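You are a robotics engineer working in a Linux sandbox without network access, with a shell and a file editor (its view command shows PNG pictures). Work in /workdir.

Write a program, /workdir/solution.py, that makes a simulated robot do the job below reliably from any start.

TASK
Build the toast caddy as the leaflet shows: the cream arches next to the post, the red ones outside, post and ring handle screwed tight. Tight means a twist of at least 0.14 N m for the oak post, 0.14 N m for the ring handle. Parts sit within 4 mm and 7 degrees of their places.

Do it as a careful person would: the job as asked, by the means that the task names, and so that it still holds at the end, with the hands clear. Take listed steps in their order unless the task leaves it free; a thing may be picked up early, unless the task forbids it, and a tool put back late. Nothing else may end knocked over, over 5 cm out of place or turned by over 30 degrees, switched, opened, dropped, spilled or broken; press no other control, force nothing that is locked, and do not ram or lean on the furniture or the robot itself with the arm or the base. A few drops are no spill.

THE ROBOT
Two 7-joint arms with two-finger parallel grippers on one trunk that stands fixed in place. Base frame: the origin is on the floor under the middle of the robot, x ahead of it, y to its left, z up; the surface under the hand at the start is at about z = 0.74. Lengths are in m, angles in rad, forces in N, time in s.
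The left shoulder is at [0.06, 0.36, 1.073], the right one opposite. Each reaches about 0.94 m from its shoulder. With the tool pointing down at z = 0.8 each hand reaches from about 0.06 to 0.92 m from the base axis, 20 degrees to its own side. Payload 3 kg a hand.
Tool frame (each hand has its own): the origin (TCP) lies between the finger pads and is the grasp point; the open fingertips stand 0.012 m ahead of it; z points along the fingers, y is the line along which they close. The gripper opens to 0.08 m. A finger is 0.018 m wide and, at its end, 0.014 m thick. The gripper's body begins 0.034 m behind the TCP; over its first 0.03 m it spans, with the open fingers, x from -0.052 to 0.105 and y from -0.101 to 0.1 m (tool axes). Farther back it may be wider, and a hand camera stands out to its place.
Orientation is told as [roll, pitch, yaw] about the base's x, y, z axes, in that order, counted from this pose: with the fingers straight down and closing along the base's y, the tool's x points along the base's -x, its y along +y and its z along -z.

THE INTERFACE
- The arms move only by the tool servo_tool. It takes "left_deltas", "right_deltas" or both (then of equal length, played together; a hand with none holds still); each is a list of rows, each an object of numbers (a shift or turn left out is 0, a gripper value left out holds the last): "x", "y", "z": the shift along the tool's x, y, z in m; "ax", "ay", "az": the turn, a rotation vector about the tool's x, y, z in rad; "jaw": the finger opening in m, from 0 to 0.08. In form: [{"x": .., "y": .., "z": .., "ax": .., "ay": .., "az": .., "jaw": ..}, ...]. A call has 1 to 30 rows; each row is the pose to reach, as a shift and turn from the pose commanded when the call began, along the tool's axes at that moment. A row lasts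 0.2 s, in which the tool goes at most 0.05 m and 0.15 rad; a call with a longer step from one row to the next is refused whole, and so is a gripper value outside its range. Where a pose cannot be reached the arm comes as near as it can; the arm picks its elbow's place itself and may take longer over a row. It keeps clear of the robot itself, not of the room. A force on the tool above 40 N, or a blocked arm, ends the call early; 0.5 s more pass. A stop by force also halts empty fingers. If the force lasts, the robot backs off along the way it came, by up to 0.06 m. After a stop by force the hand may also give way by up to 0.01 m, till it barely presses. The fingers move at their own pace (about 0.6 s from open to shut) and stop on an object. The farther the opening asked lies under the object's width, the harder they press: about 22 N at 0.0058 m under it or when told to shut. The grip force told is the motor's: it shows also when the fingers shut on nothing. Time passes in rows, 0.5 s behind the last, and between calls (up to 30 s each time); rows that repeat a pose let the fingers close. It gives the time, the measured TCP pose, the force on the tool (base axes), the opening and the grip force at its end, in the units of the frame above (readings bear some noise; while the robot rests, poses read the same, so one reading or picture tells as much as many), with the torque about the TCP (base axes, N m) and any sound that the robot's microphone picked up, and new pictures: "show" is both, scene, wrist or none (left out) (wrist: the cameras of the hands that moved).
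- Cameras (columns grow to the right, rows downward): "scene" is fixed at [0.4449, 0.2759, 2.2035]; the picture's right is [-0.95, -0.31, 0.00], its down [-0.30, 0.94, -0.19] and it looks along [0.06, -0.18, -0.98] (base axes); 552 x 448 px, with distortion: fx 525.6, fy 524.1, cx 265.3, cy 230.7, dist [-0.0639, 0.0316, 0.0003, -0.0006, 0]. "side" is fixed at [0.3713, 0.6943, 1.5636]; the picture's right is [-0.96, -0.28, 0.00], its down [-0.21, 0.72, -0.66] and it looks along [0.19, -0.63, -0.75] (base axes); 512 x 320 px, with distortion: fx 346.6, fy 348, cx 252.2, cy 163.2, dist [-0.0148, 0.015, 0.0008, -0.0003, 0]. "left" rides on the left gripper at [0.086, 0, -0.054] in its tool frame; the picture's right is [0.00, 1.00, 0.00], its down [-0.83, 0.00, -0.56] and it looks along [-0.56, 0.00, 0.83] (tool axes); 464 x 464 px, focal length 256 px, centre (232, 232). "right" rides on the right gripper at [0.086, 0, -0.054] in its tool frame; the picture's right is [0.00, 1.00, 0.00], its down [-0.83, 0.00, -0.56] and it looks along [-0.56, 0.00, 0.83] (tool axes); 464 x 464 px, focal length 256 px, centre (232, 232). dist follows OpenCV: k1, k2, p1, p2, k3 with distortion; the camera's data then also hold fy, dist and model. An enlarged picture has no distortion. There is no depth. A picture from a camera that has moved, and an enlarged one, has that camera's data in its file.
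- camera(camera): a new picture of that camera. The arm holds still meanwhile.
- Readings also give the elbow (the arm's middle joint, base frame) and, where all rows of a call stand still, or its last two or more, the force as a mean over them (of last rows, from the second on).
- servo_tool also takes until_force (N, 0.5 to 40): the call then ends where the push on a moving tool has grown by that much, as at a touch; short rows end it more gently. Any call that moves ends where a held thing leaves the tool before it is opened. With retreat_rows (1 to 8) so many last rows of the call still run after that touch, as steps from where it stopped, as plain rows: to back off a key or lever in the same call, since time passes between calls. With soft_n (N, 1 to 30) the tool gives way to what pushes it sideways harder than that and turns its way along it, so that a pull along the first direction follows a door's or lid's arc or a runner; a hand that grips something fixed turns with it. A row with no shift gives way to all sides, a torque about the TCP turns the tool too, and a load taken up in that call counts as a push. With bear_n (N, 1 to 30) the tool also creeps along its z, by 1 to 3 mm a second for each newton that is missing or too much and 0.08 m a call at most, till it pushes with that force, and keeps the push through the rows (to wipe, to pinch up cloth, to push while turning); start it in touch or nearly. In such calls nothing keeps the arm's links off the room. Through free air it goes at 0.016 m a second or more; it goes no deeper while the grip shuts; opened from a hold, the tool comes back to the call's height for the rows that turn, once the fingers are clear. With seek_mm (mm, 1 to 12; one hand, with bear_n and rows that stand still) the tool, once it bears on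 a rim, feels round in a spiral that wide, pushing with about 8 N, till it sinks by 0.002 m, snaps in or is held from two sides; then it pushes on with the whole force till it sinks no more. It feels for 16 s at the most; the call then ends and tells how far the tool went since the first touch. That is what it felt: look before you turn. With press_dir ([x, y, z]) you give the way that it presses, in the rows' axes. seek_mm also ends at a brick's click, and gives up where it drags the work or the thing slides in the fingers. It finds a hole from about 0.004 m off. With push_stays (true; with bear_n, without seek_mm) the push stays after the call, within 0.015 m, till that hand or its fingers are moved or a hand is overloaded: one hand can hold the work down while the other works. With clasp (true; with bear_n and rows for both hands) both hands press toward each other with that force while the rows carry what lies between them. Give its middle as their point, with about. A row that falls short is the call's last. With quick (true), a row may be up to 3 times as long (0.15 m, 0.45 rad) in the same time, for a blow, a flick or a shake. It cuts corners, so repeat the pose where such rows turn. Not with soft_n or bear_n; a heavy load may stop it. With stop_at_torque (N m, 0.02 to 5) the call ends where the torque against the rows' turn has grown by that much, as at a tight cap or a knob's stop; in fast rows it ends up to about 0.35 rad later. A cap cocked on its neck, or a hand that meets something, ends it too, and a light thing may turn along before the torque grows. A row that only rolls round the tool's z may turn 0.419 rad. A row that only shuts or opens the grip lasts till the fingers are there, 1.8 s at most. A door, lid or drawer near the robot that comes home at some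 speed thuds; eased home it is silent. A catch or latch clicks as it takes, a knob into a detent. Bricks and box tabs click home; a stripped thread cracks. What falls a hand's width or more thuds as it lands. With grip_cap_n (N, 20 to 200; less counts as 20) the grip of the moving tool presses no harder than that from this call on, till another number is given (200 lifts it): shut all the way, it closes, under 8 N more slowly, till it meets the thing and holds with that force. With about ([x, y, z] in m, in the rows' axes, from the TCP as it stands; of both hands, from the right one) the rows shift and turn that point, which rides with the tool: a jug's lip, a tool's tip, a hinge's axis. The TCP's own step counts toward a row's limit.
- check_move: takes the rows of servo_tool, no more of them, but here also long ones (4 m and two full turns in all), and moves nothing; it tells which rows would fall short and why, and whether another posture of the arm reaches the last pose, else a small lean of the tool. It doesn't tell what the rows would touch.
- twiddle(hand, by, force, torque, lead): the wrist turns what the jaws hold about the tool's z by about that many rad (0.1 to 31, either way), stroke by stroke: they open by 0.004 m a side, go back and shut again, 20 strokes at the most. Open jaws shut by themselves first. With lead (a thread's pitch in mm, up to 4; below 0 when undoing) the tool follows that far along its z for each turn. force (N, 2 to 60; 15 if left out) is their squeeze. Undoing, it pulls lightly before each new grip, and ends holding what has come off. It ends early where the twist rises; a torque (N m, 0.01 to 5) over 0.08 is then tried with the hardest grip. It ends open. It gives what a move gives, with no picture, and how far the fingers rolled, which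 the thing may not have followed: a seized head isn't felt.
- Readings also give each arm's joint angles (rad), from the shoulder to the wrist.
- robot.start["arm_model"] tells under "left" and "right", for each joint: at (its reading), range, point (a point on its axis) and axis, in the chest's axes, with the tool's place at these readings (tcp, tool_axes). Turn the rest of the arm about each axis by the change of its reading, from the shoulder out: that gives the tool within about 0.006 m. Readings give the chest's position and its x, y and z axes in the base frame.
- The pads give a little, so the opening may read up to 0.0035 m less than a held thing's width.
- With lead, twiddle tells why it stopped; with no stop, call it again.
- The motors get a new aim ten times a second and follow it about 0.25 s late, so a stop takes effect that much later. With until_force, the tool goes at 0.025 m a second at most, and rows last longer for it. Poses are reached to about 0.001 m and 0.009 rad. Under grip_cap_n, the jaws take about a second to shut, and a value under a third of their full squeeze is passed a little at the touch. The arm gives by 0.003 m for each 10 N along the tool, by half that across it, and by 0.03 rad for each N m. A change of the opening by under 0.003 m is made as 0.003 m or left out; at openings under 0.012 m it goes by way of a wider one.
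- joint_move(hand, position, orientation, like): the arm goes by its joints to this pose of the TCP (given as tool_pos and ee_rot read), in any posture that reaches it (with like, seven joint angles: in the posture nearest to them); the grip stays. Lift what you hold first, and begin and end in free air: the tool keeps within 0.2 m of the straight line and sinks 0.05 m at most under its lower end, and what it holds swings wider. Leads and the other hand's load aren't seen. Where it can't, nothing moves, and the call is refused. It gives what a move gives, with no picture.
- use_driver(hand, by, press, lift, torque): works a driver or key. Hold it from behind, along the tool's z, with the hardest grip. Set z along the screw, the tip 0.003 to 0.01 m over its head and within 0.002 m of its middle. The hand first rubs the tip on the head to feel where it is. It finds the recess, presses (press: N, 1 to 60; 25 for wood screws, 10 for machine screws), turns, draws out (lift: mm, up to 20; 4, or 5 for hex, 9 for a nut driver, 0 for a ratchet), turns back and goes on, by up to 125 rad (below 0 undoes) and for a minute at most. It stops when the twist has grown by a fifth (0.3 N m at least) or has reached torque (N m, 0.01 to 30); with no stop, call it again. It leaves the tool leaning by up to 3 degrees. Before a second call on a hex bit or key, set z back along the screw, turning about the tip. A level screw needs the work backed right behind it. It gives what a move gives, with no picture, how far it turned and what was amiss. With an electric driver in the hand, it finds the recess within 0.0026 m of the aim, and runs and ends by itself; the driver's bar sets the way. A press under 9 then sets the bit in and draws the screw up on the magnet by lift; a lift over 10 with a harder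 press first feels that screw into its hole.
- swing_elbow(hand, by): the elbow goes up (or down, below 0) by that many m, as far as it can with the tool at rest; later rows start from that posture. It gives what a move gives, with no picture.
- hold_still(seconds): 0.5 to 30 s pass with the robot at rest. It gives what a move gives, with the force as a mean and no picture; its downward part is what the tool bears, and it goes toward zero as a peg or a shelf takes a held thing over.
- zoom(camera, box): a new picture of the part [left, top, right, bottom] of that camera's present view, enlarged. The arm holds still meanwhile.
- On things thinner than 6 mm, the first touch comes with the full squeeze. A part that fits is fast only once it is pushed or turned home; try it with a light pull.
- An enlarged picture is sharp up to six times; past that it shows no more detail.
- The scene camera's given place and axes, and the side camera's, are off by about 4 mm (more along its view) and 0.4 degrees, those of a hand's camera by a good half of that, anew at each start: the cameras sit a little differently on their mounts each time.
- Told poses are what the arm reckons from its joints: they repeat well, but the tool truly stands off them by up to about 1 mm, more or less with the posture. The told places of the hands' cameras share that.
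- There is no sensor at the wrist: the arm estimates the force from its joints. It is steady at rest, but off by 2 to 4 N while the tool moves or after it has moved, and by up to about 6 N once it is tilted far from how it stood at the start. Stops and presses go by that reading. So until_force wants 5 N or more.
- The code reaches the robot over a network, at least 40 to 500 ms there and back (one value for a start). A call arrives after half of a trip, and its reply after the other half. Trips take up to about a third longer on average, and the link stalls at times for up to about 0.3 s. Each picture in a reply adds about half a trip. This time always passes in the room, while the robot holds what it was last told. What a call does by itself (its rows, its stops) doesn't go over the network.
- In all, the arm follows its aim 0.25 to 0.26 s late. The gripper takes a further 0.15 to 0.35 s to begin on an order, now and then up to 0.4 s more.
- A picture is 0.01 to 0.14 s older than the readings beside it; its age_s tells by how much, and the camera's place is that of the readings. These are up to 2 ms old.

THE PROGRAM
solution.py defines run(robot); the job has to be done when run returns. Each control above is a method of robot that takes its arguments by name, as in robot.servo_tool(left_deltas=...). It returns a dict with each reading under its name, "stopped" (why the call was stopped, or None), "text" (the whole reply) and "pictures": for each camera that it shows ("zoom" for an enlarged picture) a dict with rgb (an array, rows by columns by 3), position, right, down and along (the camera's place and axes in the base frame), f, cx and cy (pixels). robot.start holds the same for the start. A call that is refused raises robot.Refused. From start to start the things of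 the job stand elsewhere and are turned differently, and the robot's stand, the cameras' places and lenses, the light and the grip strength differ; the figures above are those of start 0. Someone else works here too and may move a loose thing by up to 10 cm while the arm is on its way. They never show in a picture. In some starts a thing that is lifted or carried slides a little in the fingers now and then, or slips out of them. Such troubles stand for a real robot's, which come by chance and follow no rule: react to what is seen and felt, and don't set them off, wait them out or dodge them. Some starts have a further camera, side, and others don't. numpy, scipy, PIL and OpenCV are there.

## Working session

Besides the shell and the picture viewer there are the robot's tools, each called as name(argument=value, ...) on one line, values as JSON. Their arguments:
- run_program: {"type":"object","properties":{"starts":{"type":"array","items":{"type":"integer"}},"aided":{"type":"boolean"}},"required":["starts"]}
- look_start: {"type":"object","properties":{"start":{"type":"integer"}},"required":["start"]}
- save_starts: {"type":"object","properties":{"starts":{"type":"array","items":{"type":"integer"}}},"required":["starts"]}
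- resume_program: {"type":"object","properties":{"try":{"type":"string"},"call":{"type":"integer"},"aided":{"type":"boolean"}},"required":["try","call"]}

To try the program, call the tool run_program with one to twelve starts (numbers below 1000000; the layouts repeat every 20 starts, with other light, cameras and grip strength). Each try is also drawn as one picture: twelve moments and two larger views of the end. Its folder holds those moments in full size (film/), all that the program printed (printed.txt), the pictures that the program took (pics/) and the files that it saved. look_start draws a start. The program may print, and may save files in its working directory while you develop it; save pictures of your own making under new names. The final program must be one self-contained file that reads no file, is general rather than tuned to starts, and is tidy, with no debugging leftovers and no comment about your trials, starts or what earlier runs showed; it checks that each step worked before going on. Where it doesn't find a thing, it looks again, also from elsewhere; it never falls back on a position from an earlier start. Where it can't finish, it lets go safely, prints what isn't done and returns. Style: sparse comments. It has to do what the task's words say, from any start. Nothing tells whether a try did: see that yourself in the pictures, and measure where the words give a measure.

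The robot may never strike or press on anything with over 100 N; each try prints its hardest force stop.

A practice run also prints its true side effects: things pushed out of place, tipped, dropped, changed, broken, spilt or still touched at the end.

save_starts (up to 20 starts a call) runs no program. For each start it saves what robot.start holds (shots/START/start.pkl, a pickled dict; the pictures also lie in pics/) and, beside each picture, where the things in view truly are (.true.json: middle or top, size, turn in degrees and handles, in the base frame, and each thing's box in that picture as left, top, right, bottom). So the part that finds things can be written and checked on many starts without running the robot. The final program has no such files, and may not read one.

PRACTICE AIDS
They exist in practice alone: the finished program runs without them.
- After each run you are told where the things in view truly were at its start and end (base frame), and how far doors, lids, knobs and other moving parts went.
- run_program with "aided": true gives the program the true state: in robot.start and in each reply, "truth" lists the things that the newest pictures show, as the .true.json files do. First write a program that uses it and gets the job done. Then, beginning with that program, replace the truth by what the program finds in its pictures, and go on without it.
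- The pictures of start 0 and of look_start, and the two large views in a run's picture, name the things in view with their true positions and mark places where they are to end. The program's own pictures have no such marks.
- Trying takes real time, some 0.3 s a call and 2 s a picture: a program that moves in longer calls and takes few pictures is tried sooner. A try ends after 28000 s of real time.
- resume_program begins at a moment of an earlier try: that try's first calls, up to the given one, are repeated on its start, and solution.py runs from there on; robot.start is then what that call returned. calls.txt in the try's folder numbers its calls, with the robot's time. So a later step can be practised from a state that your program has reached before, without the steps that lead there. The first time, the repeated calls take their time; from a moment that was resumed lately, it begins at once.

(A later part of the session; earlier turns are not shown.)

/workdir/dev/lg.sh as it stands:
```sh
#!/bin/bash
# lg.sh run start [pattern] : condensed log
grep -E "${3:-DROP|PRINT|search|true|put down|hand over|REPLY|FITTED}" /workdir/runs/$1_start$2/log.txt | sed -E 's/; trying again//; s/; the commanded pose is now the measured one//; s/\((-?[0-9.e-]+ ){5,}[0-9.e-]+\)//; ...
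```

run_program(starts=[57,48,53,58,100,101,102,103,105,106,107,109], aided=true)

```text
start 57: the program ran to its end; ended at 1578 s after 856 calls; force stops 0; side effects: none; picture: runs/024_start57/film.png
truly, at the start (base frame, m): toast caddy base middle [0.655, 0.119, 0.755], turned 4.0 degrees; tall arch middle [0.568, 0.351, 0.795], turned -81.0 degrees; tall arch middle [0.58, 0.281, 0.795], turned -81.0 degrees; low arch middle [0.563, 0.385, 0.785], turned -81.0 degrees; low arch middle [0.574, 0.316, 0.785], turned -81.0 degrees; tall arch middle [0.57, -0.237, 0.795], turned -90.0 degrees; tall arch middle [0.57, -0.272, 0.795], turned -90.0 degrees; low arch middle [0.57, -0.202, 0.785], turned -90.0 degrees; low arch middle [0.57, -0.307, 0.785], turned -90.0 degrees; crumb tray middle [0.737, 0.33, 0.755], turned -81.0 degrees; butter pot middle [0.58, 0.475, 0.765], turned -168.0 degrees; crumb tray middle [0.531, -0.141, 0.752], turned -23.0 degrees; jam pot middle [0.76, -0.32, 0.768], turned -90.0 degrees; oak post middle [0.665, 0.445, 0.81], turned -81.0 degrees; ring handle middle [0.655, -0.356, 0.757], turned -135.0 degrees; teal drying board middle [0.645, -0.275, 0.753], turned -90.0 degrees
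truly, at the end (base frame, m): toast caddy base middle [0.629, 0.119, 0.755], turned 3.0 degrees; tall arch middle [0.691, 0.122, 0.8], turned 3.0 degrees; tall arch middle [0.667, 0.121, 0.8], turned 3.0 degrees; low arch middle [0.711, 0.123, 0.789], turned 3.0 degrees; low arch middle [0.735, 0.125, 0.789], turned 3.0 degrees; tall arch middle [0.57, 0.115, 0.8], turned 3.0 degrees; tall arch middle [0.592, 0.117, 0.8], turned -177.0 degrees; low arch middle [0.524, 0.112, 0.789], turned -177.0 degrees; low arch middle [0.547, 0.114, 0.789], turned -177.0 degrees; crumb tray middle [0.701, 0.123, 0.759], turned -176.0 degrees; butter pot middle [0.782, 0.128, 0.772], turned -43.0 degrees; crumb tray middle [0.557, 0.114, 0.759], turned 4.0 degrees; jam pot middle [0.477, 0.11, 0.772], turned -142.0 degrees; oak post middle [0.629, 0.119, 0.82], turned -1.0 degrees; ring handle middle [0.629, 0.119, 0.903], turned 3.0 degrees; teal drying board middle [0.642, 0.365, 0.753], turned -81.0 degrees
The toast caddy is built.

start 48: the program ran to its end; ended at 1848 s after 943 calls; force stops 0; side effects: tc arch1 is still touched; picture: runs/024_start48/film.png
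truly, at the start (base frame, m): toast caddy base middle [0.48, -0.1, 0.755], turned -90.0 degrees; tall arch middle [0.365, 0.21, 0.795], turned -85.0 degrees; tall arch middle [0.372, 0.14, 0.795], turned -85.0 degrees; low arch middle [0.362, 0.245, 0.785], turned -85.0 degrees; low arch middle [0.368, 0.175, 0.785], turned -85.0 degrees; tall arch middle [0.364, -0.376, 0.795], turned -89.0 degrees; tall arch middle [0.365, -0.411, 0.795], turned -89.0 degrees; low arch middle [0.363, -0.341, 0.785], turned -89.0 degrees; low arch middle [0.365, -0.446, 0.785], turned -89.0 degrees; crumb tray middle [0.567, 0.21, 0.755], turned 166.0 degrees; butter pot middle [0.59, 0.134, 0.768], turned 7.0 degrees; crumb tray middle [0.537, -0.348, 0.755], turned 0.0 degrees; jam pot middle [0.556, -0.456, 0.768], turned -89.0 degrees; oak post middle [0.468, 0.297, 0.81], turned -85.0 degrees; ring handle middle [0.341, -0.529, 0.752], turned 173.0 degrees; teal drying board middle [0.44, -0.413, 0.753], turned -89.0 degrees
truly, at the end (base frame, m): toast caddy base middle [0.482, -0.101, 0.755], turned -92.0 degrees; tall arch middle [0.484, -0.061, 0.8], turned 89.0 degrees; tall arch middle [0.154, -0.152, 0.695], turned -90.0 degrees; low arch middle [0.362, 0.245, 0.785], turned -85.0 degrees; low arch middle [0.368, 0.175, 0.785], turned -85.0 degrees; tall arch middle [0.481, -0.144, 0.8], turned -92.0 degrees; tall arch middle [0.484, -0.039, 0.8], turned -92.0 degrees; low arch middle [0.363, -0.341, 0.785], turned -89.0 degrees; low arch middle [0.365, -0.446, 0.785], turned -89.0 degrees; crumb tray middle [0.484, -0.028, 0.759], turned 88.0 degrees; butter pot middle [0.59, 0.134, 0.768], turned 7.0 degrees; crumb tray middle [0.48, -0.175, 0.761], turned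 -92.0 degrees; jam pot middle [0.556, -0.456, 0.768], turned -89.0 degrees; oak post middle [0.482, -0.101, 0.82], turned -125.0 degrees; ring handle middle [0.341, -0.529, 0.752], turned 173.0 degrees; teal drying board middle [0.44, -0.413, 0.753], turned -89.0 degrees
Not done: the cream arch could not be fitted. Not fitted: 1 cream arch, 4 red arch, 1 jam pot, 1 butter pot, 1 ring handle

start 53: the program ran to its end; ended at 1276 s after 734 calls; force stops 0; side effects: none; picture: runs/024_start53/film.png
truly, at the start (base frame, m): toast caddy base middle [0.566, 0.003, 0.755], turned -77.0 degrees; tall arch middle [0.42, 0.322, 0.795], turned -90.0 degrees; tall arch middle [0.42, 0.252, 0.795], turned -90.0 degrees; low arch middle [0.42, 0.357, 0.785], turned -90.0 degrees; low arch middle [0.42, 0.287, 0.785], turned -90.0 degrees; tall arch middle [0.42, -0.287, 0.795], turned -90.0 degrees; tall arch middle [0.42, -0.322, 0.795], turned -90.0 degrees; low arch middle [0.42, -0.252, 0.785], turned -90.0 degrees; low arch middle [0.42, -0.357, 0.785], turned -90.0 degrees; crumb tray middle [0.55, 0.322, 0.755], turned -74.0 degrees; butter pot middle [0.627, 0.445, 0.765], turned -55.0 degrees; crumb tray middle [0.577, -0.269, 0.755], turned -52.0 degrees; jam pot middle [0.556, -0.366, 0.768], turned -93.0 degrees; oak post middle [0.53, 0.4, 0.81], turned -90.0 degrees; ring handle middle [0.46, -0.461, 0.751], turned 27.0 degrees; teal drying board middle [0.495, 0.325, 0.753], turned -90.0 degrees
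truly, at the end (base frame, m): toast caddy base middle [0.567, 0.004, 0.755], turned -77.0 degrees; tall arch middle [0.581, -0.057, 0.8], turned -77.0 degrees; tall arch middle [0.576, -0.035, 0.8], turned -77.0 degrees; low arch middle [0.591, -0.099, 0.789], turned -77.0 degrees; low arch middle [0.586, -0.078, 0.789], turned 103.0 degrees; tall arch middle [0.559, 0.041, 0.8], turned 103.0 degrees; tall arch middle [0.554, 0.062, 0.8], turned 103.0 degrees; low arch middle [0.548, 0.086, 0.789], turned 103.0 degrees; low arch middle [0.543, 0.108, 0.789], turned 103.0 degrees; crumb tray middle [0.551, 0.075, 0.759], turned -76.0 degrees; butter pot middle [0.533, 0.153, 0.772], turned 56.0 degrees; crumb tray middle [0.584, -0.067, 0.759], turned -77.0 degrees; jam pot middle [0.601, -0.145, 0.772], turned -112.0 degrees; oak post middle [0.567, 0.004, 0.82], turned -119.0 degrees; ring handle middle [0.567, 0.004, 0.903], turned -76.0 degrees; teal drying board middle [0.495, 0.325, 0.753], turned -90.0 degrees
The toast caddy is built.

start 58: the program ran to its end; ended at 1428 s after 746 calls; force stops 0; side effects: none; picture: runs/024_start58/film.png
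truly, at the start (base frame, m): toast caddy base middle [0.597, -0.013, 0.755], turned 166.0 degrees; tall arch middle [0.52, 0.272, 0.795], turned -90.0 degrees; tall arch middle [0.52, 0.202, 0.795], turned -90.0 degrees; low arch middle [0.52, 0.307, 0.785], turned -90.0 degrees; low arch middle [0.52, 0.237, 0.785], turned -90.0 degrees; tall arch middle [0.505, -0.296, 0.795], turned -81.0 degrees; tall arch middle [0.511, -0.331, 0.795], turned -81.0 degrees; low arch middle [0.499, -0.262, 0.785], turned -81.0 degrees; low arch middle [0.516, -0.365, 0.785], turned -81.0 degrees; crumb tray middle [0.724, 0.193, 0.755], turned -170.0 degrees; butter pot middle [0.735, 0.341, 0.768], turned -14.0 degrees; crumb tray middle [0.611, -0.261, 0.755], turned -50.0 degrees; jam pot middle [0.689, -0.352, 0.768], turned 113.0 degrees; oak post middle [0.63, 0.35, 0.81], turned -90.0 degrees; ring handle middle [0.525, -0.509, 0.749], turned 107.0 degrees; teal drying board middle [0.585, -0.322, 0.753], turned -81.0 degrees
truly, at the end (base frame, m): toast caddy base middle [0.595, -0.012, 0.755], turned 165.0 degrees; tall arch middle [0.632, -0.022, 0.8], turned -15.0 degrees; tall arch middle [0.557, -0.002, 0.8], turned -15.0 degrees; low arch middle [0.493, 0.014, 0.789], turned -15.0 degrees; low arch middle [0.514, 0.009, 0.789], turned -15.0 degrees; tall arch middle [0.653, -0.027, 0.8], turned 165.0 degrees; tall arch middle [0.535, 0.003, 0.8], turned 165.0 degrees; low arch middle [0.698, -0.04, 0.789], turned 165.0 degrees; low arch middle [0.675, -0.033, 0.789], turned 165.0 degrees; crumb tray middle [0.667, -0.031, 0.759], turned -15.0 degrees; butter pot middle [0.447, 0.027, 0.772], turned -67.0 degrees; crumb tray middle [0.525, 0.007, 0.759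], turned -15.0 degrees; jam pot middle [0.743, -0.051, 0.772], turned -45.0 degrees; oak post middle [0.595, -0.012, 0.82], turned 88.0 degrees; ring handle middle [0.595, -0.012, 0.903], turned -15.0 degrees; teal drying board middle [0.585, -0.322, 0.753], turned -81.0 degrees
The toast caddy is built.

start 100: the program ran to its end; ended at 1303 s after 740 calls; force stops 0; side effects: none; picture: runs/024_start100/film.png
truly, at the start (base frame, m): toast caddy base middle [0.606, -0.022, 0.755], turned 12.0 degrees; tall arch middle [0.537, 0.334, 0.795], turned -90.0 degrees; tall arch middle [0.537, 0.264, 0.795], turned -90.0 degrees; low arch middle [0.537, 0.369, 0.785], turned -90.0 degrees; low arch middle [0.537, 0.299, 0.785], turned -90.0 degrees; tall arch middle [0.517, -0.287, 0.795], turned -88.0 degrees; tall arch middle [0.519, -0.322, 0.795], turned -88.0 degrees; low arch middle [0.516, -0.252, 0.785], turned -88.0 degrees; low arch middle [0.52, -0.356, 0.785], turned -88.0 degrees; crumb tray middle [0.683, 0.173, 0.747], turned -29.0 degrees; butter pot middle [0.716, 0.438, 0.768], turned -101.0 degrees; crumb tray middle [0.635, -0.213, 0.755], turned 123.0 degrees; jam pot middle [0.71, -0.362, 0.768], turned -88.0 degrees; oak post middle [0.647, 0.412, 0.81], turned -90.0 degrees; ring handle middle [0.664, -0.438, 0.752], turned 178.0 degrees; teal drying board middle [0.594, -0.322, 0.753], turned -88.0 degrees
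truly, at the end (base frame, m): toast caddy base middle [0.588, -0.023, 0.755], turned 12.0 degrees; tall arch middle [0.551, -0.031, 0.8], turned 12.0 degrees; tall arch middle [0.529, -0.036, 0.8], turned 12.0 degrees; low arch middle [0.484, -0.044, 0.789], turned 11.0 degrees; low arch middle [0.691, -0.002, 0.789], turned 12.0 degrees; tall arch middle [0.627, -0.016, 0.8], turned 12.0 degrees; tall arch middle [0.648, -0.01, 0.8], turned -168.0 degrees; low arch middle [0.507, -0.039, 0.789], turned -168.0 degrees; low arch middle [0.67, -0.006, 0.789], turned -168.0 degrees; crumb tray middle [0.659, -0.009, 0.759], turned -169.0 degrees; butter pot middle [0.738, 0.007, 0.772], turned 90.0 degrees; crumb tray middle [0.517, -0.037, 0.759], turned 11.0 degrees; jam pot middle [0.437, -0.054, 0.772], turned 102.0 degrees; oak post middle [0.588, -0.023, 0.82], turned 57.0 degrees; ring handle middle [0.588, -0.023, 0.903], turned -169.0 degrees; teal drying board middle [0.594, -0.322, 0.753], turned -88.0 degrees
The toast caddy is built.

start 101: the program ran to its end; ended at 2434 s after 949 calls; force stops 0; side effects: none; picture: runs/024_start101/film.png
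truly, at the start (base frame, m): toast caddy base middle [0.552, -0.029, 0.755], turned 107.0 degrees; tall arch middle [0.47, 0.302, 0.795], turned -92.0 degrees; tall arch middle [0.467, 0.232, 0.795], turned -92.0 degrees; low arch middle [0.471, 0.337, 0.785], turned -92.0 degrees; low arch middle [0.468, 0.267, 0.785], turned -92.0 degrees; tall arch middle [0.47, -0.337, 0.795], turned -90.0 degrees; tall arch middle [0.47, -0.372, 0.795], turned -90.0 degrees; low arch middle [0.47, -0.302, 0.785], turned -90.0 degrees; low arch middle [0.47, -0.407, 0.785], turned -90.0 degrees; crumb tray middle [0.664, 0.302, 0.755], turned -20.0 degrees; butter pot middle [0.401, 0.388, 0.768], turned -171.0 degrees; crumb tray middle [0.634, -0.332, 0.755], turned -111.0 degrees; jam pot middle [0.66, -0.42, 0.768], turned -90.0 degrees; oak post middle [0.583, 0.375, 0.81], turned -92.0 degrees; ring handle middle [0.639, -0.491, 0.754], turned -33.0 degrees; teal drying board middle [0.545, -0.375, 0.753], turned -90.0 degrees
truly, at the end (base frame, m): toast caddy base middle [0.553, -0.027, 0.755], turned 106.0 degrees; tall arch middle [0.563, -0.064, 0.8], turned -74.0 degrees; tall arch middle [0.57, -0.085, 0.8], turned -74.0 degrees; low arch middle [0.582, -0.13, 0.789], turned -74.0 degrees; low arch middle [0.576, -0.107, 0.789], turned -74.0 degrees; tall arch middle [0.537, 0.03, 0.8], turned 106.0 degrees; tall arch middle [0.543, 0.009, 0.8], turned 106.0 degrees; low arch middle [0.531, 0.051, 0.789], turned 106.0 degrees; low arch middle [0.525, 0.075, 0.789], turned 106.0 degrees; crumb tray middle [0.533, 0.044, 0.761], turned -75.0 degrees; butter pot middle [0.511, 0.119, 0.772], turned -63.0 degrees; crumb tray middle [0.573, -0.097, 0.759],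 turned -74.0 degrees; jam pot middle [0.595, -0.175, 0.772], turned -60.0 degrees; oak post middle [0.553, -0.027, 0.82], turned -127.0 degrees; ring handle middle [0.575, -0.139, 0.778], turned -96.0 degrees; teal drying board middle [0.545, -0.373, 0.753], turned -90.0 degrees
Not done: the ring handle could not be fitted. Not fitted: 1 ring handle

start 102: the program ran to its end; ended at 1387 s after 739 calls; force stops 0; side effects: none; picture: runs/024_start102/film.png
truly, at the start (base frame, m): toast caddy base middle [0.644, 0.06, 0.755], turned -103.0 degrees; tall arch middle [0.525, 0.386, 0.795], turned -85.0 degrees; tall arch middle [0.532, 0.316, 0.795], turned -85.0 degrees; low arch middle [0.522, 0.421, 0.785], turned -85.0 degrees; low arch middle [0.529, 0.351, 0.785], turned -85.0 degrees; tall arch middle [0.52, -0.237, 0.795], turned -90.0 degrees; tall arch middle [0.52, -0.272, 0.795], turned -90.0 degrees; low arch middle [0.52, -0.202, 0.785], turned -90.0 degrees; low arch middle [0.52, -0.307, 0.785], turned -90.0 degrees; crumb tray middle [0.659, 0.356, 0.755], turned -85.0 degrees; butter pot middle [0.756, 0.353, 0.768], turned 19.0 degrees; crumb tray middle [0.658, -0.214, 0.755], turned -151.0 degrees; jam pot middle [0.71, -0.32, 0.768], turned -90.0 degrees; oak post middle [0.627, 0.474, 0.81], turned -85.0 degrees; ring handle middle [0.61, -0.358, 0.757], turned -111.0 degrees; teal drying board middle [0.595, -0.275, 0.753], turned -90.0 degrees
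truly, at the end (base frame, m): toast caddy base middle [0.645, 0.064, 0.755], turned -106.0 degrees; tall arch middle [0.657, 0.102, 0.8], turned 74.0 degrees; tall arch middle [0.663, 0.123, 0.8], turned 74.0 degrees; low arch middle [0.676, 0.165, 0.789], turned 74.0 degrees; low arch middle [0.669, 0.144, 0.789], turned -106.0 degrees; tall arch middle [0.628, 0.007, 0.8], turned -106.0 degrees; tall arch middle [0.635, 0.028, 0.8], turned -106.0 degrees; low arch middle [0.622, -0.017, 0.789], turned -106.0 degrees; low arch middle [0.616, -0.038, 0.789], turned -106.0 degrees; crumb tray middle [0.625, -0.007, 0.759], turned -107.0 degrees; butter pot middle [0.689, 0.21, 0.772], turned 111.0 degrees; crumb tray middle [0.667, 0.134, 0.759], turned -106.0 degrees; jam pot middle [0.602, -0.083, 0.772], turned -58.0 degrees; oak post middle [0.645, 0.064, 0.82], turned 21.0 degrees; ring handle middle [0.645, 0.064, 0.903], turned 73.0 degrees; teal drying board middle [0.6, 0.396, 0.753], turned -85.0 degrees
The toast caddy is built.

start 103: the program ran to its end; ended at 1351 s after 741 calls; force stops 0; side effects: none; picture: runs/024_start103/film.png
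truly, at the start (base frame, m): toast caddy base middle [0.55, 0.057, 0.755], turned 82.0 degrees; tall arch middle [0.366, 0.376, 0.795], turned -91.0 degrees; tall arch middle [0.365, 0.306, 0.795], turned -91.0 degrees; low arch middle [0.367, 0.411, 0.785], turned -91.0 degrees; low arch middle [0.365, 0.341, 0.785], turned -91.0 degrees; tall arch middle [0.37, -0.237, 0.795], turned -90.0 degrees; tall arch middle [0.37, -0.272, 0.795], turned -90.0 degrees; low arch middle [0.37, -0.202, 0.785], turned -90.0 degrees; low arch middle [0.37, -0.307, 0.785], turned -90.0 degrees; crumb tray middle [0.478, 0.336, 0.755], turned -123.0 degrees; butter pot middle [0.578, 0.466, 0.768], turned 31.0 degrees; crumb tray middle [0.522, -0.242, 0.755], turned -16.0 degrees; jam pot middle [0.56, -0.32, 0.768], turned -90.0 degrees; oak post middle [0.478, 0.452, 0.81], turned -91.0 degrees; ring handle middle [0.452, -0.428, 0.749], turned 146.0 degrees; toast caddy leaflet middle [0.781, 0.034, 0.873], turned -87.0 degrees
truly, at the end (base frame, m): toast caddy base middle [0.55, 0.057, 0.755], turned 83.0 degrees; tall arch middle [0.542, -0.004, 0.8], turned -97.0 degrees; tall arch middle [0.554, 0.095, 0.8], turned 83.0 degrees; low arch middle [0.56, 0.141, 0.789], turned 83.0 degrees; low arch middle [0.562, 0.163, 0.789], turned -97.0 degrees; tall arch middle [0.545, 0.018, 0.8], turned -97.0 degrees; tall arch middle [0.558, 0.119, 0.8], turned -97.0 degrees; low arch middle [0.537, -0.048, 0.789], turned -97.0 degrees; low arch middle [0.539, -0.026, 0.789], turned -97.0 degrees; crumb tray middle [0.558, 0.129, 0.759], turned 83.0 degrees; butter pot middle [0.568, 0.209, 0.772], turned 16.0 degrees; crumb tray middle [0.541, -0.016, 0.759], turned -97.0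 degrees; jam pot middle [0.531, -0.094, 0.772], turned 122.0 degrees; oak post middle [0.55, 0.057, 0.82], turned 158.0 degrees; ring handle middle [0.55, 0.057, 0.903], turned -97.0 degrees; teal drying board middle [0.441, 0.378, 0.753], turned -91.0 degrees
The toast caddy is built.

start 105: the program ran to its end; ended at 1229 s after 662 calls; force stops 0; side effects: none; picture: runs/024_start105/film.png
truly, at the start (base frame, m): toast caddy base middle [0.63, 0.05, 0.755], turned -90.0 degrees; tall arch middle [0.52, 0.372, 0.795], turned -90.0 degrees; tall arch middle [0.52, 0.302, 0.795], turned -90.0 degrees; low arch middle [0.52, 0.407, 0.785], turned -90.0 degrees; low arch middle [0.52, 0.337, 0.785], turned -90.0 degrees; tall arch middle [0.52, -0.237, 0.795], turned -90.0 degrees; tall arch middle [0.52, -0.272, 0.795], turned -90.0 degrees; low arch middle [0.52, -0.202, 0.785], turned -90.0 degrees; low arch middle [0.52, -0.307, 0.785], turned -90.0 degrees; crumb tray middle [0.685, 0.298, 0.755], turned 117.0 degrees; butter pot middle [0.484, 0.494, 0.765], turned -40.0 degrees; crumb tray middle [0.676, -0.198, 0.755], turned -150.0 degrees; jam pot middle [0.71, -0.32, 0.768], turned -90.0 degrees; oak post middle [0.63, 0.45, 0.81], turned -90.0 degrees; ring handle middle [0.544, -0.357, 0.757], turned -107.0 degrees; teal drying board middle [0.595, 0.375, 0.753], turned -90.0 degrees
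truly, at the end (base frame, m): toast caddy base middle [0.629, 0.049, 0.755], turned -90.0 degrees; tall arch middle [0.629, 0.009, 0.8], turned 90.0 degrees; tall arch middle [0.629, 0.087, 0.8], turned -90.0 degrees; low arch middle [0.63, 0.155, 0.789], turned -90.0 degrees; low arch middle [0.63, 0.131, 0.789], turned -90.0 degrees; tall arch middle [0.63, 0.109, 0.8], turned 90.0 degrees; tall arch middle [0.629, -0.013, 0.8], turned -90.0 degrees; low arch middle [0.629, -0.035, 0.789], turned 90.0 degrees; low arch middle [0.629, -0.057, 0.789], turned 90.0 degrees; crumb tray middle [0.629, 0.122, 0.759], turned 90.0 degrees; butter pot middle [0.63, 0.203, 0.772], turned 61.0 degrees; crumb tray middle [0.629, -0.024, 0.759], turned 90.0 degrees; jam pot middle [0.628, -0.103, 0.772], turned -6.0 degrees; oak post middle [0.629, 0.049, 0.82], turned -163.0 degrees; ring handle middle [0.629, 0.049, 0.903], turned -90.0 degrees; teal drying board middle [0.595, 0.376, 0.753], turned -90.0 degrees
The toast caddy is built.

start 106: the program ran to its end; ended at 1218 s after 710 calls; force stops 0; side effects: none; picture: runs/024_start106/film.png
truly, at the start (base frame, m): toast caddy base middle [0.562, 0.044, 0.755], turned 5.0 degrees; tall arch middle [0.475, 0.375, 0.795], turned -96.0 degrees; tall arch middle [0.468, 0.306, 0.795], turned -96.0 degrees; low arch middle [0.479, 0.41, 0.785], turned -96.0 degrees; low arch middle [0.472, 0.341, 0.785], turned -96.0 degrees; tall arch middle [0.47, -0.237, 0.795], turned -90.0 degrees; tall arch middle [0.47, -0.272, 0.795], turned -90.0 degrees; low arch middle [0.47, -0.202, 0.785], turned -90.0 degrees; low arch middle [0.47, -0.307, 0.785], turned -90.0 degrees; crumb tray middle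 [0.591, 0.289, 0.755], turned 97.0 degrees; butter pot middle [0.687, 0.358, 0.768], turned -146.0 degrees; crumb tray middle [0.6, -0.23, 0.755], turned -90.0 degrees; jam pot middle [0.495, -0.141, 0.76], turned -15.0 degrees; oak post middle [0.593, 0.441, 0.81], turned -96.0 degrees; ring handle middle [0.55, -0.365, 0.76], turned 116.0 degrees; teal drying board middle [0.55, 0.37, 0.753], turned -96.0 degrees
truly, at the end (base frame, m): toast caddy base middle [0.562, 0.048, 0.755], turned 3.0 degrees; tall arch middle [0.624, 0.05, 0.8], turned 3.0 degrees; tall arch middle [0.602, 0.049, 0.8], turned 3.0 degrees; low arch middle [0.667, 0.052, 0.789], turned 3.0 degrees; low arch middle [0.646, 0.051, 0.789], turned 3.0 degrees; tall arch middle [0.522, 0.046, 0.8], turned -177.0 degrees; tall arch middle [0.502, 0.045, 0.8], turned -177.0 degrees; low arch middle [0.48, 0.043, 0.789], turned -177.0 degrees; low arch middle [0.456, 0.042, 0.789], turned -177.0 degrees; crumb tray middle [0.635, 0.05, 0.759], turned 2.0 degrees; butter pot middle [0.715, 0.055, 0.772], turned 125.0 degrees; crumb tray middle [0.489, 0.044, 0.759], turned -178.0 degrees; jam pot middle [0.409, 0.04, 0.772], turned -160.0 degrees; oak post middle [0.562, 0.048, 0.82], turned -170.0 degrees; ring handle middle [0.562, 0.048, 0.903], turned -177.0 degrees; teal drying board middle [0.55, 0.37, 0.753], turned -96.0 degrees
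The toast caddy is built.

start 107: the program ran to its end; ended at 1339 s after 750 calls; force stops 0; side effects: none; picture: runs/024_start107/film.png
truly, at the start (base frame, m): toast caddy base middle [0.569, 0.09, 0.755], turned -88.0 degrees; tall arch middle [0.42, 0.422, 0.795], turned -90.0 degrees; tall arch middle [0.42, 0.352, 0.795], turned -90.0 degrees; low arch middle [0.42, 0.457, 0.785], turned -90.0 degrees; low arch middle [0.42, 0.387, 0.785], turned -90.0 degrees; tall arch middle [0.423, -0.184, 0.795], turned -91.0 degrees; tall arch middle [0.422, -0.219, 0.795], turned -91.0 degrees; low arch middle [0.423, -0.149, 0.785], turned -91.0 degrees; low arch middle [0.422, -0.254, 0.785], turned -91.0 degrees; crumb tray middle [0.571, 0.333, 0.755], turned 6.0 degrees; butter pot middle [0.603, 0.515, 0.768], turned -119.0 degrees; crumb tray middle [0.534, -0.219, 0.755], turned -75.0 degrees; jam pot middle [0.612, -0.27, 0.768], turned -91.0 degrees; oak post middle [0.53, 0.5, 0.81], turned -90.0 degrees; ring handle middle [0.532, -0.323, 0.757], turned 165.0 degrees; teal drying board middle [0.495, 0.425, 0.753], turned -90.0 degrees
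truly, at the end (base frame, m): toast caddy base middle [0.569, 0.089, 0.755], turned -89.0 degrees; tall arch middle [0.569, 0.126, 0.8], turned -89.0 degrees; tall arch middle [0.569, 0.046, 0.8], turned -89.0 degrees; low arch middle [0.569, 0.195, 0.789], turned 91.0 degrees; low arch middle [0.568, 0.173, 0.789], turned -90.0 degrees; tall arch middle [0.569, 0.029, 0.8], turned 91.0 degrees; tall arch middle [0.568, 0.153, 0.8], turned 91.0 degrees; low arch middle [0.569, -0.018, 0.789], turned -89.0 degrees; low arch middle [0.57, 0.005, 0.789], turned 91.0 degrees; crumb tray middle [0.57, 0.015, 0.759], turned -90.0 degrees; butter pot middle [0.568, 0.241, 0.772], turned -112.0 degrees; crumb tray middle [0.569, 0.161, 0.759], turned 91.0 degrees; jam pot middle [0.57, -0.065, 0.772], turned -89.0 degrees; oak post middle [0.569, 0.089, 0.82], turned 27.0 degrees; ring handle middle [0.569, 0.089, 0.903], turned -90.0 degrees; teal drying board middle [0.495, 0.425, 0.753], turned -90.0 degrees
The toast caddy is built.

start 109: the program ran to its end; ended at 1708 s after 862 calls; force stops 0; side effects: none; picture: runs/024_start109/film.png
truly, at the start (base frame, m): toast caddy base middle [0.674, -0.042, 0.755], turned -89.0 degrees; tall arch middle [0.574, 0.288, 0.795], turned -95.0 degrees; tall arch middle [0.568, 0.218, 0.795], turned -95.0 degrees; low arch middle [0.577, 0.322, 0.785], turned -95.0 degrees; low arch middle [0.571, 0.253, 0.785], turned -95.0 degrees; tall arch middle [0.566, -0.322, 0.795], turned -90.0 degrees; tall arch middle [0.567, -0.357, 0.795], turned -90.0 degrees; low arch middle [0.566, -0.287, 0.785], turned -90.0 degrees; low arch middle [0.567, -0.392, 0.785], turned -90.0 degrees; crumb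 tray middle [0.751, 0.207, 0.755], turned 85.0 degrees; butter pot middle [0.817, 0.331, 0.767], turned -65.0 degrees; crumb tray middle [0.75, -0.308, 0.755], turned 153.0 degrees; jam pot middle [0.757, -0.403, 0.768], turned -90.0 degrees; oak post middle [0.691, 0.355, 0.81], turned -95.0 degrees; ring handle middle [0.683, -0.444, 0.757], turned -146.0 degrees; teal drying board middle [0.642, -0.359, 0.753], turned -90.0 degrees
truly, at the end (base frame, m): toast caddy base middle [0.674, -0.044, 0.755], turned -89.0 degrees; tall arch middle [0.674, 0.015, 0.8], turned 91.0 degrees; tall arch middle [0.674, -0.007, 0.8], turned 91.0 degrees; low arch middle [0.673, 0.038, 0.789], turned 91.0 degrees; low arch middle [0.676, -0.151, 0.789], turned 91.0 degrees; tall arch middle [0.675, -0.104, 0.8], turned 91.0 degrees; tall arch middle [0.675, -0.084, 0.8], turned -89.0 degrees; low arch middle [0.673, 0.062, 0.789], turned 91.0 degrees; low arch middle [0.676, -0.127, 0.789], turned 91.0 degrees; crumb tray middle [0.673, 0.028, 0.759], turned 90.0 degrees; butter pot middle [0.673, 0.108, 0.772], turned -120.0 degrees; crumb tray middle [0.675, -0.117, 0.759], turned -89.0 degrees; jam pot middle [0.676, -0.196, 0.772], turned 67.0 degrees; oak post middle [0.674, -0.044, 0.82], turned -91.0 degrees; ring handle middle [0.674, -0.044, 0.903], turned 92.0 degrees; teal drying board middle [0.642, -0.359, 0.753], turned -89.0 degrees
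The toast caddy is built.
```

```bash
cd /workdir/dev; ls ../runs/024_start48 | grep -v '^o[0-9]' ; ./lg.sh 024 48 | head -50; echo; ./lg.sh 024 101 | cut -c1-150| head -120
```

```text
calls.txt
data.pkl
film
film.png
kept.pkl
log.txt
pics
printed.txt
solution.py
[oak ok] [crumb ok] [crumb ok] 77 t352 DROP cream arch [514 -64 920]
86 t389 search cream arch 0.22 [398 81 769] [0.07 0.69 -0.72]  ..#49
87 t389   true [148 -152 697] err 349 tilt 105 136
90 t414 search cream arch 0.2 [583 -625 815] [-0.17 0.35 0.92]  ..#53 #54 #55
91 t414   true [150 -152 696] err 652 tilt 102 23
97 t441 search cream arch 0.082 [552 -653 753] [-0.58 0.79 -0.20]  ..#59
98 t441   true [148 -152 697] err 646 tilt 106 102
[cream ok] [cream ok] 134 t579 DROP cream arch [522 -143 940]
142 t606 search cream arch 0.79 [626 -121 744] [-0.90 0.43 0.02]  ..#80
143 t606   true [147 -152 697] err 483 tilt 106 89
149 t630 search cream arch 0.79 [625 -121 744] [-0.90 0.44 0.01]  ..#84
150 t630   true [155 -152 695] err 474 tilt 97 89
158 t676 search cream arch 0.092 [379 112 778] [0.83 -0.07 -0.56]  ..#94
159 t676   true [149 -152 696] err 359 tilt 103 124
165 t706 hand over 6 [462 150 1030] [-0.41 -0.75 -0.51] [0.24 0.44 -0.86]
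[cream ok] 180 t760 PRINT no cream arch in sight that can be picked up
184 t789 search cream arch 0.14 [570 -621 791] [-0.47 0.25 0.85]  ..#108 #109 #110
185 t789   true [156 -152 695] err 633 tilt 94 32
191 t816 search cream arch 0.1 [621 -697 758] [-0.20 0.09 0.98]  ..#114
192 t816   true [151 -152 696] err 723 tilt 100 13
193 t816 PRINT no cream arch in sight that can be picked up
202 t870 search cream arch 0.073 [284 247 781] [-0.10 -0.20 -0.97]  ..#125
203 t870   true [151 -152 696] err 429 tilt 100 167
204 t870 PRINT no cream arch in sight that can be picked up
208 t899 search cream arch 0.36 [424 101 783] [-0.07 0.23 -0.97]  ..#130 #131 #132
209 t899   true [150 -152 696] err 383 tilt 102 166
215 t929 search cream arch 0.052 [321 170 780] [-0.75 0.45 -0.48]  ..#136
216 t929   true [152 -152 696] err 373 tilt 99 119
218 t941 PRINT no cream arch in sight that can be picked up
222 t967 search cream arch 0.16 [549 -653 754] [-0.61 0.79 -0.05]  ..#141 #142 #143
223 t967   true [155 -152 695] err 640 tilt 96 93
229 t996 search cream arch 0.1 [636 -686 761] [-0.46 -0.24 0.85]  ..#147
230 t996   true [155 -152 695] err 722 tilt 96 31
231 t996 PRINT no cream arch in sight that can be picked up
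235 t1024 search cream arch 0.32 [295 181 777] [-0.29 -0.13 -0.95]  ..#152 #153 #154
236 t1024   true [154 -152 695] err 371 tilt 96 162
242 t1055 search cream arch 0.093 [354 310 763] [-0.42 -0.46 0.79]  ..#158
243 t1055   true [153 -152 695] err 509 tilt 98 38
244 t1055 PRINT no cream arch in sight that can be picked up
253 t1113 search cream arch 0.062 [341 350 757] [-0.24 -0.93 0.29]  ..#169
254 t1113   true [155 -152 695] err 539 tilt 96 73
255 t1113 PRINT no cream arch in sight that can be picked up
259 t1143 search cream arch 0.19 [554 -691 786] [0.82 0.57 0.03]  ..#174 #175 #176
260 t1143   true [155 -152 695] err 677 tilt 96 88
266 t1170 search cream arch 0.09 [599 -838 936] [-0.58 0.30 0.75]  ..#180
267 t1170   true [155 -152 695] err 852 tilt 96 41
268 t1170 PRINT no cream arch in sight that can be picked up
277 t1224 search cream arch 0.083 [389 121 796] [0.60 -0.21 -0.77]  ..#191
278 t1224   true [153 -152 695] err 375 tilt 98 140
279 t1224 PRINT no cream arch in sight that can be picked up

14 t88 DROP oak post [553 -29 901]
22 t120 search oak post 0.24 [483 87 769] [-0.94 0.32 -0.11]  ..#20
23 t120   true [484 86 769] err 2 tilt 96 97
29 t147 search oak post 0.62 [484 87 770] [-0.94 0.33 -0.11]  ..#24
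30 t147   true [484 86 769] err 1 tilt 96 96
37 t192 hand over 0 [532 200 1030] [-0.43 -0.78 -0.46] [0.27 0.49 -0.83]
[oak ok] [crumb ok] 117 t504 PRINT the crumb tray does not go in
153 t578 PRINT the crumb tray does not go in
[crumb ok] [cream ok] [cream ok] [cream ok] [cream ok] [red ok] [red ok] [red ok] 283 t1049 DROP red arch [498 -352 999]
291 t1078 search red arch 0.63 [468 -368 785] [-0.08 0.05 1.00]  ..#145
292 t1078   true [470 -370 785] err 3 tilt 4 5
[red ok] [butter ok] [jam ok] 343 t1264 DROP ring handle [581 -78 949]
351 t1299 search ring handle 0.7 [591 -142 775] [-0.92 -0.30 0.25]  ..#173
352 t1299   true [590 -144 776] err 3 tilt 71 76
353 t1299 PRINT no ring handle in sight that can be picked up
360 t1354 search ring handle 0.8 [590 -142 774] [-0.91 -0.27 0.31]  ..#178
361 t1354   true [590 -144 776] err 3 tilt 71 72
362 t1354 PRINT no ring handle in sight that can be picked up
369 t1410 search ring handle 0.69 [590 -142 774] [-0.91 -0.27 0.31]  ..#183
370 t1410   true [590 -144 776] err 3 tilt 71 72
372 t1449 PRINT no ring handle in sight that can be picked up
379 t1475 search ring handle 0.64 [592 -141 773] [-0.90 -0.26 0.36]  ..#188
380 t1475   true [593 -143 775] err 3 tilt 70 69
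381 t1475 PRINT no ring handle in sight that can be picked up
388 t1533 search ring handle 0.74 [592 -142 774] [-0.91 -0.27 0.33]  ..#193
389 t1533   true [593 -143 775] err 2 tilt 70 71
390 t1533 PRINT no ring handle in sight that can be picked up
397 t1591 search ring handle 0.75 [591 -142 773] [-0.92 -0.25 0.31]  ..#198
398 t1591   true [593 -143 775] err 2 tilt 70 72
399 t1591 PRINT no ring handle in sight that can be picked up
406 t1647 search ring handle 0.63 [592 -142 774] [-0.92 -0.25 0.30]  ..#203
407 t1647   true [593 -143 775] err 2 tilt 70 72
408 t1647 PRINT no ring handle in sight that can be picked up
415 t1705 search ring handle 0.64 [592 -142 774] [-0.92 -0.25 0.31]  ..#208
416 t1705   true [593 -143 775] err 2 tilt 70 72
417 t1705 PRINT no ring handle in sight that can be picked up
424 t1764 search ring handle 0.68 [592 -141 773] [-0.91 -0.25 0.33]  ..#213
425 t1764   true [593 -143 775] err 3 tilt 70 71
426 t1764 PRINT no ring handle in sight that can be picked up
433 t1820 search ring handle 0.7 [592 -142 774] [-0.90 -0.25 0.34]  ..#218
434 t1820   true [593 -143 775] err 2 tilt 70 70
435 t1820 PRINT no ring handle in sight that can be picked up
442 t1878 search ring handle 0.68 [592 -142 774] [-0.91 -0.26 0.33]  ..#223
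443 t1878   true [593 -143 775] err 2 tilt 70 71
445 t1923 PRINT no ring handle in sight that can be picked up
452 t1948 search ring handle 0.67 [592 -137 774] [-0.94 -0.11 0.32]  ..#228
453 t1948   true [592 -138 776] err 2 tilt 72 71
454 t1948 PRINT no ring handle in sight that can be picked up
461 t2002 search ring handle 0.67 [592 -137 775] [-0.94 -0.11 0.31]  ..#233
462 t2002   true [592 -138 776] err 1 tilt 72 72
464 t2047 PRINT no ring handle in sight that can be picked up
471 t2076 search ring handle 0.7 [592 -138 775] [-0.92 -0.13 0.36]  ..#238
472 t2076   true [593 -139 776] err 2 tilt 69 69
473 t2076 PRINT no ring handle in sight that can be picked up
480 t2134 search ring handle 0.72 [593 -138 774] [-0.93 -0.12 0.35]  ..#243
481 t2134   true [593 -139 776] err 2 tilt 69 69
483 t2175 PRINT no ring handle in sight that can be picked up
490 t2200 search ring handle 0.65 [589 -139 774] [-0.96 -0.18 0.22]  ..#248
491 t2200   true [589 -140 777] err 3 tilt 76 77
492 t2200 PRINT no ring handle in sight that can be picked up
499 t2254 search ring handle 0.7 [589 -139 776] [-0.96 -0.17 0.21]  ..#253
500 t2254   true [589 -140 777] err 2 tilt 76 78
502 t2298 PRINT no ring handle in sight that can be picked up
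509 t2323 search ring handle 0.6 [575 -138 778] [-0.99 -0.12 0.12]  ..#258
510 t2323   true [575 -139 778] err 1 tilt 86 83
511 t2323 PRINT no ring handle in sight that can be picked up
518 t2386 search ring handle 0.74 [575 -138 777] [-0.99 -0.09 0.08]  ..#263
519 t2386   true [575 -139 778] err 1 tilt 86 85
521 t2430 PRINT no ring handle in sight that can be picked up
522 t2430 PRINT Not done: the ring handle could not be fitted. Not fitted: 1 ring handle
```

```bash
cd /workdir/dev && sed -n 72,175p ../runs/024_start101/log.txt | grep -v anchor | cut -c1-190
```

```text
72 t395 held 0.93 slid [1.2 0.3 -0.7] [-8.5 -3.9 -3.7] at [0 -0 38] [-3.5 -7.7 -0.4] #41 #42
73 t402 lowered -2.0 [0.04 0.15 0.22] [-3.6 1.3 -0.4] True
76 t406 check 0.94 [0.1 -0.1 1.0] [12 14 3141]
77 t406 FITTED crumb tray
78 t411 chose left crumb tray [665 303 752] 3.0 1 0.046 [15.0 0.0 17.0] [-0.01 -0.03 -1.00]
79 t411   vantage 194 0.93 0.93
80 t416 see 0.79 [-0.1 -0.9 2.3] 2.3 #45
81 t421 see 0.89 [-0.08 0.51 0.37] 0.44 #45 #46
82 t427 grip 0.045 1.0 None
83 t432   base [0.87 -0.08 0.48] -0.047 0.89
84 t435   vantage 107 0.69 0.69
87 t441 held 0.91 slid [1.7 -0.9 0.5] [-5.3 -12.4 5.2] at [2 -1 40] [-6 -20 8] #48 #49
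88 t448 lowered -2.0 [-1.3 -0.2 3.3] [0.7 5.9 2.7] True
91 t450 held 0.83 slid [-1.9 1.8 -2.1] [3 81 14] at [-2 2 36] [4 84 16] #50 #51
92 t455 lowered -2.0 [-0.4 -1.0 11.4] [-1.3 0.1 3.1] True
95 t456 held 0.87 slid [0.06 0.15 -0.86] [-3.6 9.4 7.5] at [-1 -1 38] [-3.4 9.8 11.8] #52 #53
96 t464 lowered -2.0 [-0.6 0.8 2.7] [5.5 4.5 -5.5] True
99 t465 held 0.84 slid [0.46 -0.27 -0.00] [-6.5 3.5 10.9] at [0 1 38] [-1.1 3.2 5.0] #54 #55
100 t471 lowered -2.0 [0.0 -0.9 11.2] [-1.1 3.2 -6.0] True
103 t472 held 0.83 slid [-0.11 0.29 -0.08] [-4.9 0.3 13.6] at [0 -0 38] [-6.1 3.9 9.9] #56 #57
104 t479 lowered -2.0 [-1.9 0.5 3.7] [-3.1 3.8 6.1] True
107 t480 held 0.73 slid [-0.52 0.07 -0.19] [-0.4 4.8 5.8] at [-2 1 39] [-3.9 8.7 10.2] #58 #59
108 t487 lowered -2.0 [1.1 0.8 2.9] [-2.4 0.6 -0.6] True
111 t489 held 0.76 slid [0.10 -0.13 -0.17] [-2.4 3.3 6.6] at [2 0 39] [-5.1 2.2 6.3] #60 #61
112 t494 lowered -2.0 [-1.0 -2.3 12.3] [3.4 -5.4 -1.9] True
115 t495 held 0.74 slid [-0.02 0.10 -0.16] [-2.0 0.7 -3.3] at [-1 -2 39] [1.0 -4.4 -5.2] #62 #63
116 t502 lowered -2.0 [-0.6 2.6 2.5] [2.3 0.6 1.9] True
117 t504 PRINT the crumb tray does not go in; trying again
118 t510   base [-0.13 -0.01 0.09] 0.087 0.92
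119 t514     no reach right [479 -52 949] [0.12 0.21 -0.97] 0.23 right hand would fall short: row 9 (row 9: the arm would meet the other arm; short by 0.029 m and 0.087 rad; no clear posture
120 t514   vantage 89 0.57 0.58
123 t520 held 0.74 slid [0.78 0.08 -0.02] [1.1 1.3 4.6] at [0 0 39] [-2.4 0.2 5.5] #65 #66
124 t526 lowered -2.0 [-0.2 0.6 8.3] [0.4 -2.0 -2.2] True
127 t527 held 0.76 slid [0.19 -0.04 0.95] [-0.2 -6.6 -1.3] at [-0 1 40] [-2.8 -7.0 -0.1] #67 #68
128 t533 lowered -2.0 [-0.6 -0.0 10.9] [-2.3 0.0 -0.1] True
131 t534 held 0.72 slid [-0.81 0.08 -0.41] [-0.8 2.0 -0.2] at [-1 -0 39] [-3.3 1.6 -0.9] #69 #70
132 t541 lowered -2.0 [0.0 1.1 2.5] [-1.1 5.5 0.3] True
135 t542 held 0.75 slid [0.20 0.10 -0.66] [-1.2 2.6 5.4] at [-0 1 39] [-3.3 1.4 6.4] #71 #72
136 t548 lowered -2.0 [0.5 -2.1 11.3] [-8.1 3.8 -1.1] True
139 t549 held 0.76 slid [-0.36 0.04 0.51] [-1.6 -0.5 -5.0] at [1 -2 39] [-0.8 -6.1 -6.6] #73 #74
140 t554 lowered -2.0 [-1.8 1.1 8.5] [-2.2 3.1 1.3] True
143 t556 held 0.75 slid [0.35 -0.28 -0.16] [2.6 0.8 5.5] at [-1 0 40] [0.1 4.4 6.8] #75 #76
144 t562 lowered -2.0 [1.8 1.1 8.9] [0.1 4.4 -1.2] True
147 t563 held 0.8 slid [0.23 0.20 0.09] [1.0 -4.1 -7.0] at [2 0 39] [0.9 1.1 -7.3] #77 #78
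148 t568 lowered -2.0 [-1.5 -2.8 12.1] [-0.12 0.17 0.59] True
151 t569 held 0.8 slid [-0.19 -0.15 0.20] [-1.7 0.1 -3.3] at [-2 -2 39] [-0.9 -0.9 -1.5] #79 #80
152 t576 lowered -2.0 [-0.7 2.0 2.7] [-0.9 -0.9 -1.5] True
153 t578 PRINT the crumb tray does not go in; trying again
154 t584   base [0.13 -0.14 -0.13] 0.11 0.96
155 t588   vantage 101 0.63 0.63
158 t594 held 0.8 slid [-0.79 0.01 -0.62] [6.6 8.2 -3.0] at [-1 -0 39] [8.4 7.8 2.1] #82 #83
159 t600 lowered -2.0 [0.3 0.8 6.5] [0.7 -4.8 -3.5] True
162 t602 held 0.76 slid [0.47 0.48 0.00] [6.7 -1.4 -9.9] at [0 1 39] [5.7 -6.9 -10.0] #84 #85
163 t607 lowered -2.0 [-0.5 -0.6 10.5] [-2.9 0.5 -0.8] True
166 t608 held 0.83 slid [-0.42 0.02 0.03] [-6.0 0.1 0.6] at [-1 -1 39] [-9.4 -0.3 0.8] #86 #87
167 t616 lowered -2.0 [0.55 0.85 0.49] [-4.1 5.5 1.3] True
170 t620 check 0.98 [-1.7 0.0 2.3] [60 16 3121]
171 t620 FITTED crumb tray
172 t627 chose left cream arch [470 303 796] 4.0 2 0.005 [31 0 90] [-0.44 0.02 -0.90]
173 t627   vantage 160 0.78 0.78
174 t632 see 0.77 [-3.9 -5.4 -4.8] 2.1 #90
```

```bash
cd /workdir/dev && for s in 57 53 58 100 102 103 105 106 107 109; do echo "== $s"; ./lg.sh 024 $s 'PRINT|REPLY|unwind|other first|short|nudge|DROP' | cut -c1-150; done
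```

```text
== 57
14 t82 DROP oak post [656 118 961]
35 t158 PRINT no oak post in sight that can be picked up
48 t214 PRINT no oak post in sight that can be picked up
106 t522 unwind right [-2.4 0.9 2.3 2.6 -0.6 1.3 0.4] True
127 t595 DROP cream arch [666 152 1021]
143 t644 DROP cream arch [681 180 1000]
188 t784 DROP cream arch [570 75 961]
218 t891 DROP red arch [640 308 960]
311 t1157 DROP red arch [540 24 920]
420 t1573 PRINT The toast caddy is built.
== 53
38 t200 DROP crumb tray [583 -120 840]
40 t208 unwind left [-2.3 0.9 2.3 2.6 -0.6 1.3 0.4] True
75 t313 REPLY stopped in row 4 (left hand): the held thing left the tool
165 t598 DROP red arch [620 -68 981]
167 t601 REPLY left hand out of reach, approached as far as the arm can: row 1 (row 1: the arm is stretched; short by 0.004 m and 0.0 rad)
246 t884 DROP butter pot [538 180 900]
267 t970     no reach left [687 232 1006] [-0.24 -0.12 -0.96] 1.1 left hand would fall short: row 7, 8, 9, 10 (row 7: the arm would meet the other arm
268 t970     no reach left [683 227 1004] [-0.24 -0.11 -0.97] 1.1 left hand would fall short: row 6, 7, 8, 9, 10 (row 6: the arm would meet the other 
298 t1060 DROP ring handle [467 -394 875]
356 t1271 PRINT The toast caddy is built.
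== 58
14 t79 DROP oak post [623 273 920]
33 t176 unwind left [-2.3 0.9 2.3 2.6 -0.7 1.4 0.4] True
179 t728 DROP red arch [558 -234 961]
262 t1009 unwind left [2.3 0.7 -2.5 2.6 0.4 1.2 -0.5] True
283 t1092 DROP ring handle [568 60 1005]
332 t1372 PRINT the ring handle does not show in its place
360 t1418 PRINT The toast caddy is built.
== 100
14 t80 DROP oak post [612 66 922]
91 t418 DROP cream arch [601 -134 1020]
130 t567 unwind right [-2.4 0.8 2.4 2.6 -0.6 1.3 0.3] True
181 t724 DROP red arch [622 -185 981]
267 t1013 REPLY left hand out of reach, approached as far as the arm can: row 1 (row 1: the arm is stretched; short by 0.017 m and 0.0 rad)
277 t1040 DROP jam pot [697 -349 900]
355 t1298 PRINT The toast caddy is built.
== 102
38 t215 DROP crumb tray [671 -208 903]
69 t328 DROP crumb tray [667 364 787]
71 t338 unwind right [-2.4 0.8 2.4 2.6 -0.5 1.3 0.3] True
168 t667 DROP red arch [620 204 940]
263 t988 DROP jam pot [646 -178 900]
273 t1030 unwind right [2.0 0.9 -2.3 2.6 0.7 1.3 -0.7] True
280 t1059     no reach left [488 -16 990] [0.18 -0.11 -0.98] 0.43 left hand would fall short: row 10 (row 10: the arm would meet the other arm; short 
281 t1059     no reach left [525 -16 977] [0.11 -0.10 -0.99] 0.57 left hand would fall short: row 10 (row 10: the arm would meet the other arm; short 
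296 t1097 PRINT the fingers did not close on the ring handle
310 t1153 PRINT the fingers did not close on the ring handle
367 t1380 PRINT The toast caddy is built.
== 103
52 t249 unwind left [-2.4 0.9 2.3 2.6 -0.6 1.3 0.4] True
98 t407 DROP cream arch [441 239 1020]
242 t800 PRINT the red arch does not go in
254 t833     no reach left [474 534 1016] [-0.14 -0.25 -0.96] 0.39 left hand would fall short: row 6, 7, 8, 9, 10 (row 6: joint 5, 6 at its end (1 is 
259 t859 DROP red arch [448 278 920]
269 t898 unwind left [-2.4 0.8 2.4 2.6 -0.6 1.3 0.3] True
310 t1050 DROP jam pot [548 -240 880]
384 t1346 PRINT The toast caddy is built.
== 105
102 t420 DROP cream arch [556 275 919]
167 t665 DROP red arch [567 -266 920]
197 t778 DROP red arch [558 337 940]
332 t1224 PRINT The toast caddy is built.
== 106
14 t71 DROP oak post [577 228 891]
53 t259 unwind left [-2.4 0.8 2.4 2.6 -0.6 1.3 0.3] True
59 t284 DROP crumb tray [615 193 901]
79 t333 REPLY stopped in row 2 (left hand): the held thing left the tool
102 t423     no reach left [597 -37 978] [-0.18 0.14 -0.97] 0.5 left hand would fall short: row 7, 8, 9, 10 (row 7: the arm would meet the other arm; 
211 t734 DROP red arch [491 -63 940]
287 t970 unwind right [2.1 0.8 -2.4 2.6 0.5 1.3 -0.6] True
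288 t975 unwind left [2.2 0.8 -2.4 2.6 0.5 1.2 -0.6] True
353 t1212 PRINT The toast caddy is built.
== 107
14 t75 DROP oak post [567 89 898]
63 t282   other first right -0.004
70 t320 DROP crumb tray [506 -130 860]
101 t454 unwind right [1.1 -1.1 -1.0 2.5 -0.8 1.5 0.6] False
102 t457 unwind left [2.1 0.8 -2.4 2.6 0.5 1.3 -0.6] True
183 t718 DROP red arch [459 -146 920]
228 t860 DROP red arch [608 193 918]
298 t1093 DROP ring handle [569 87 949]
364 t1334 PRINT The toast caddy is built.
== 109
14 t84 DROP oak post [686 228 883]
93 t413 unwind left [-1.1 -0.8 0.8 2.6 0.6 1.3 -0.7] False
114 t494 DROP cream arch [609 -301 980]
129 t540 REPLY stopped in row 5 (right hand): the held thing left the tool
164 t698 DROP cream arch [606 -287 980]
183 t785 unwind right [-1.2 -1.0 0.9 2.6 0.7 1.4 -0.8] False
209 t899 DROP red arch [621 248 960]
274 t1159 DROP red arch [596 246 1000]
339 t1400 DROP ring handle [660 124 1035]
354 t1457 REPLY stopped in row 3 (left hand): the held thing left the tool
412 t1702 PRINT The toast caddy is built.
```

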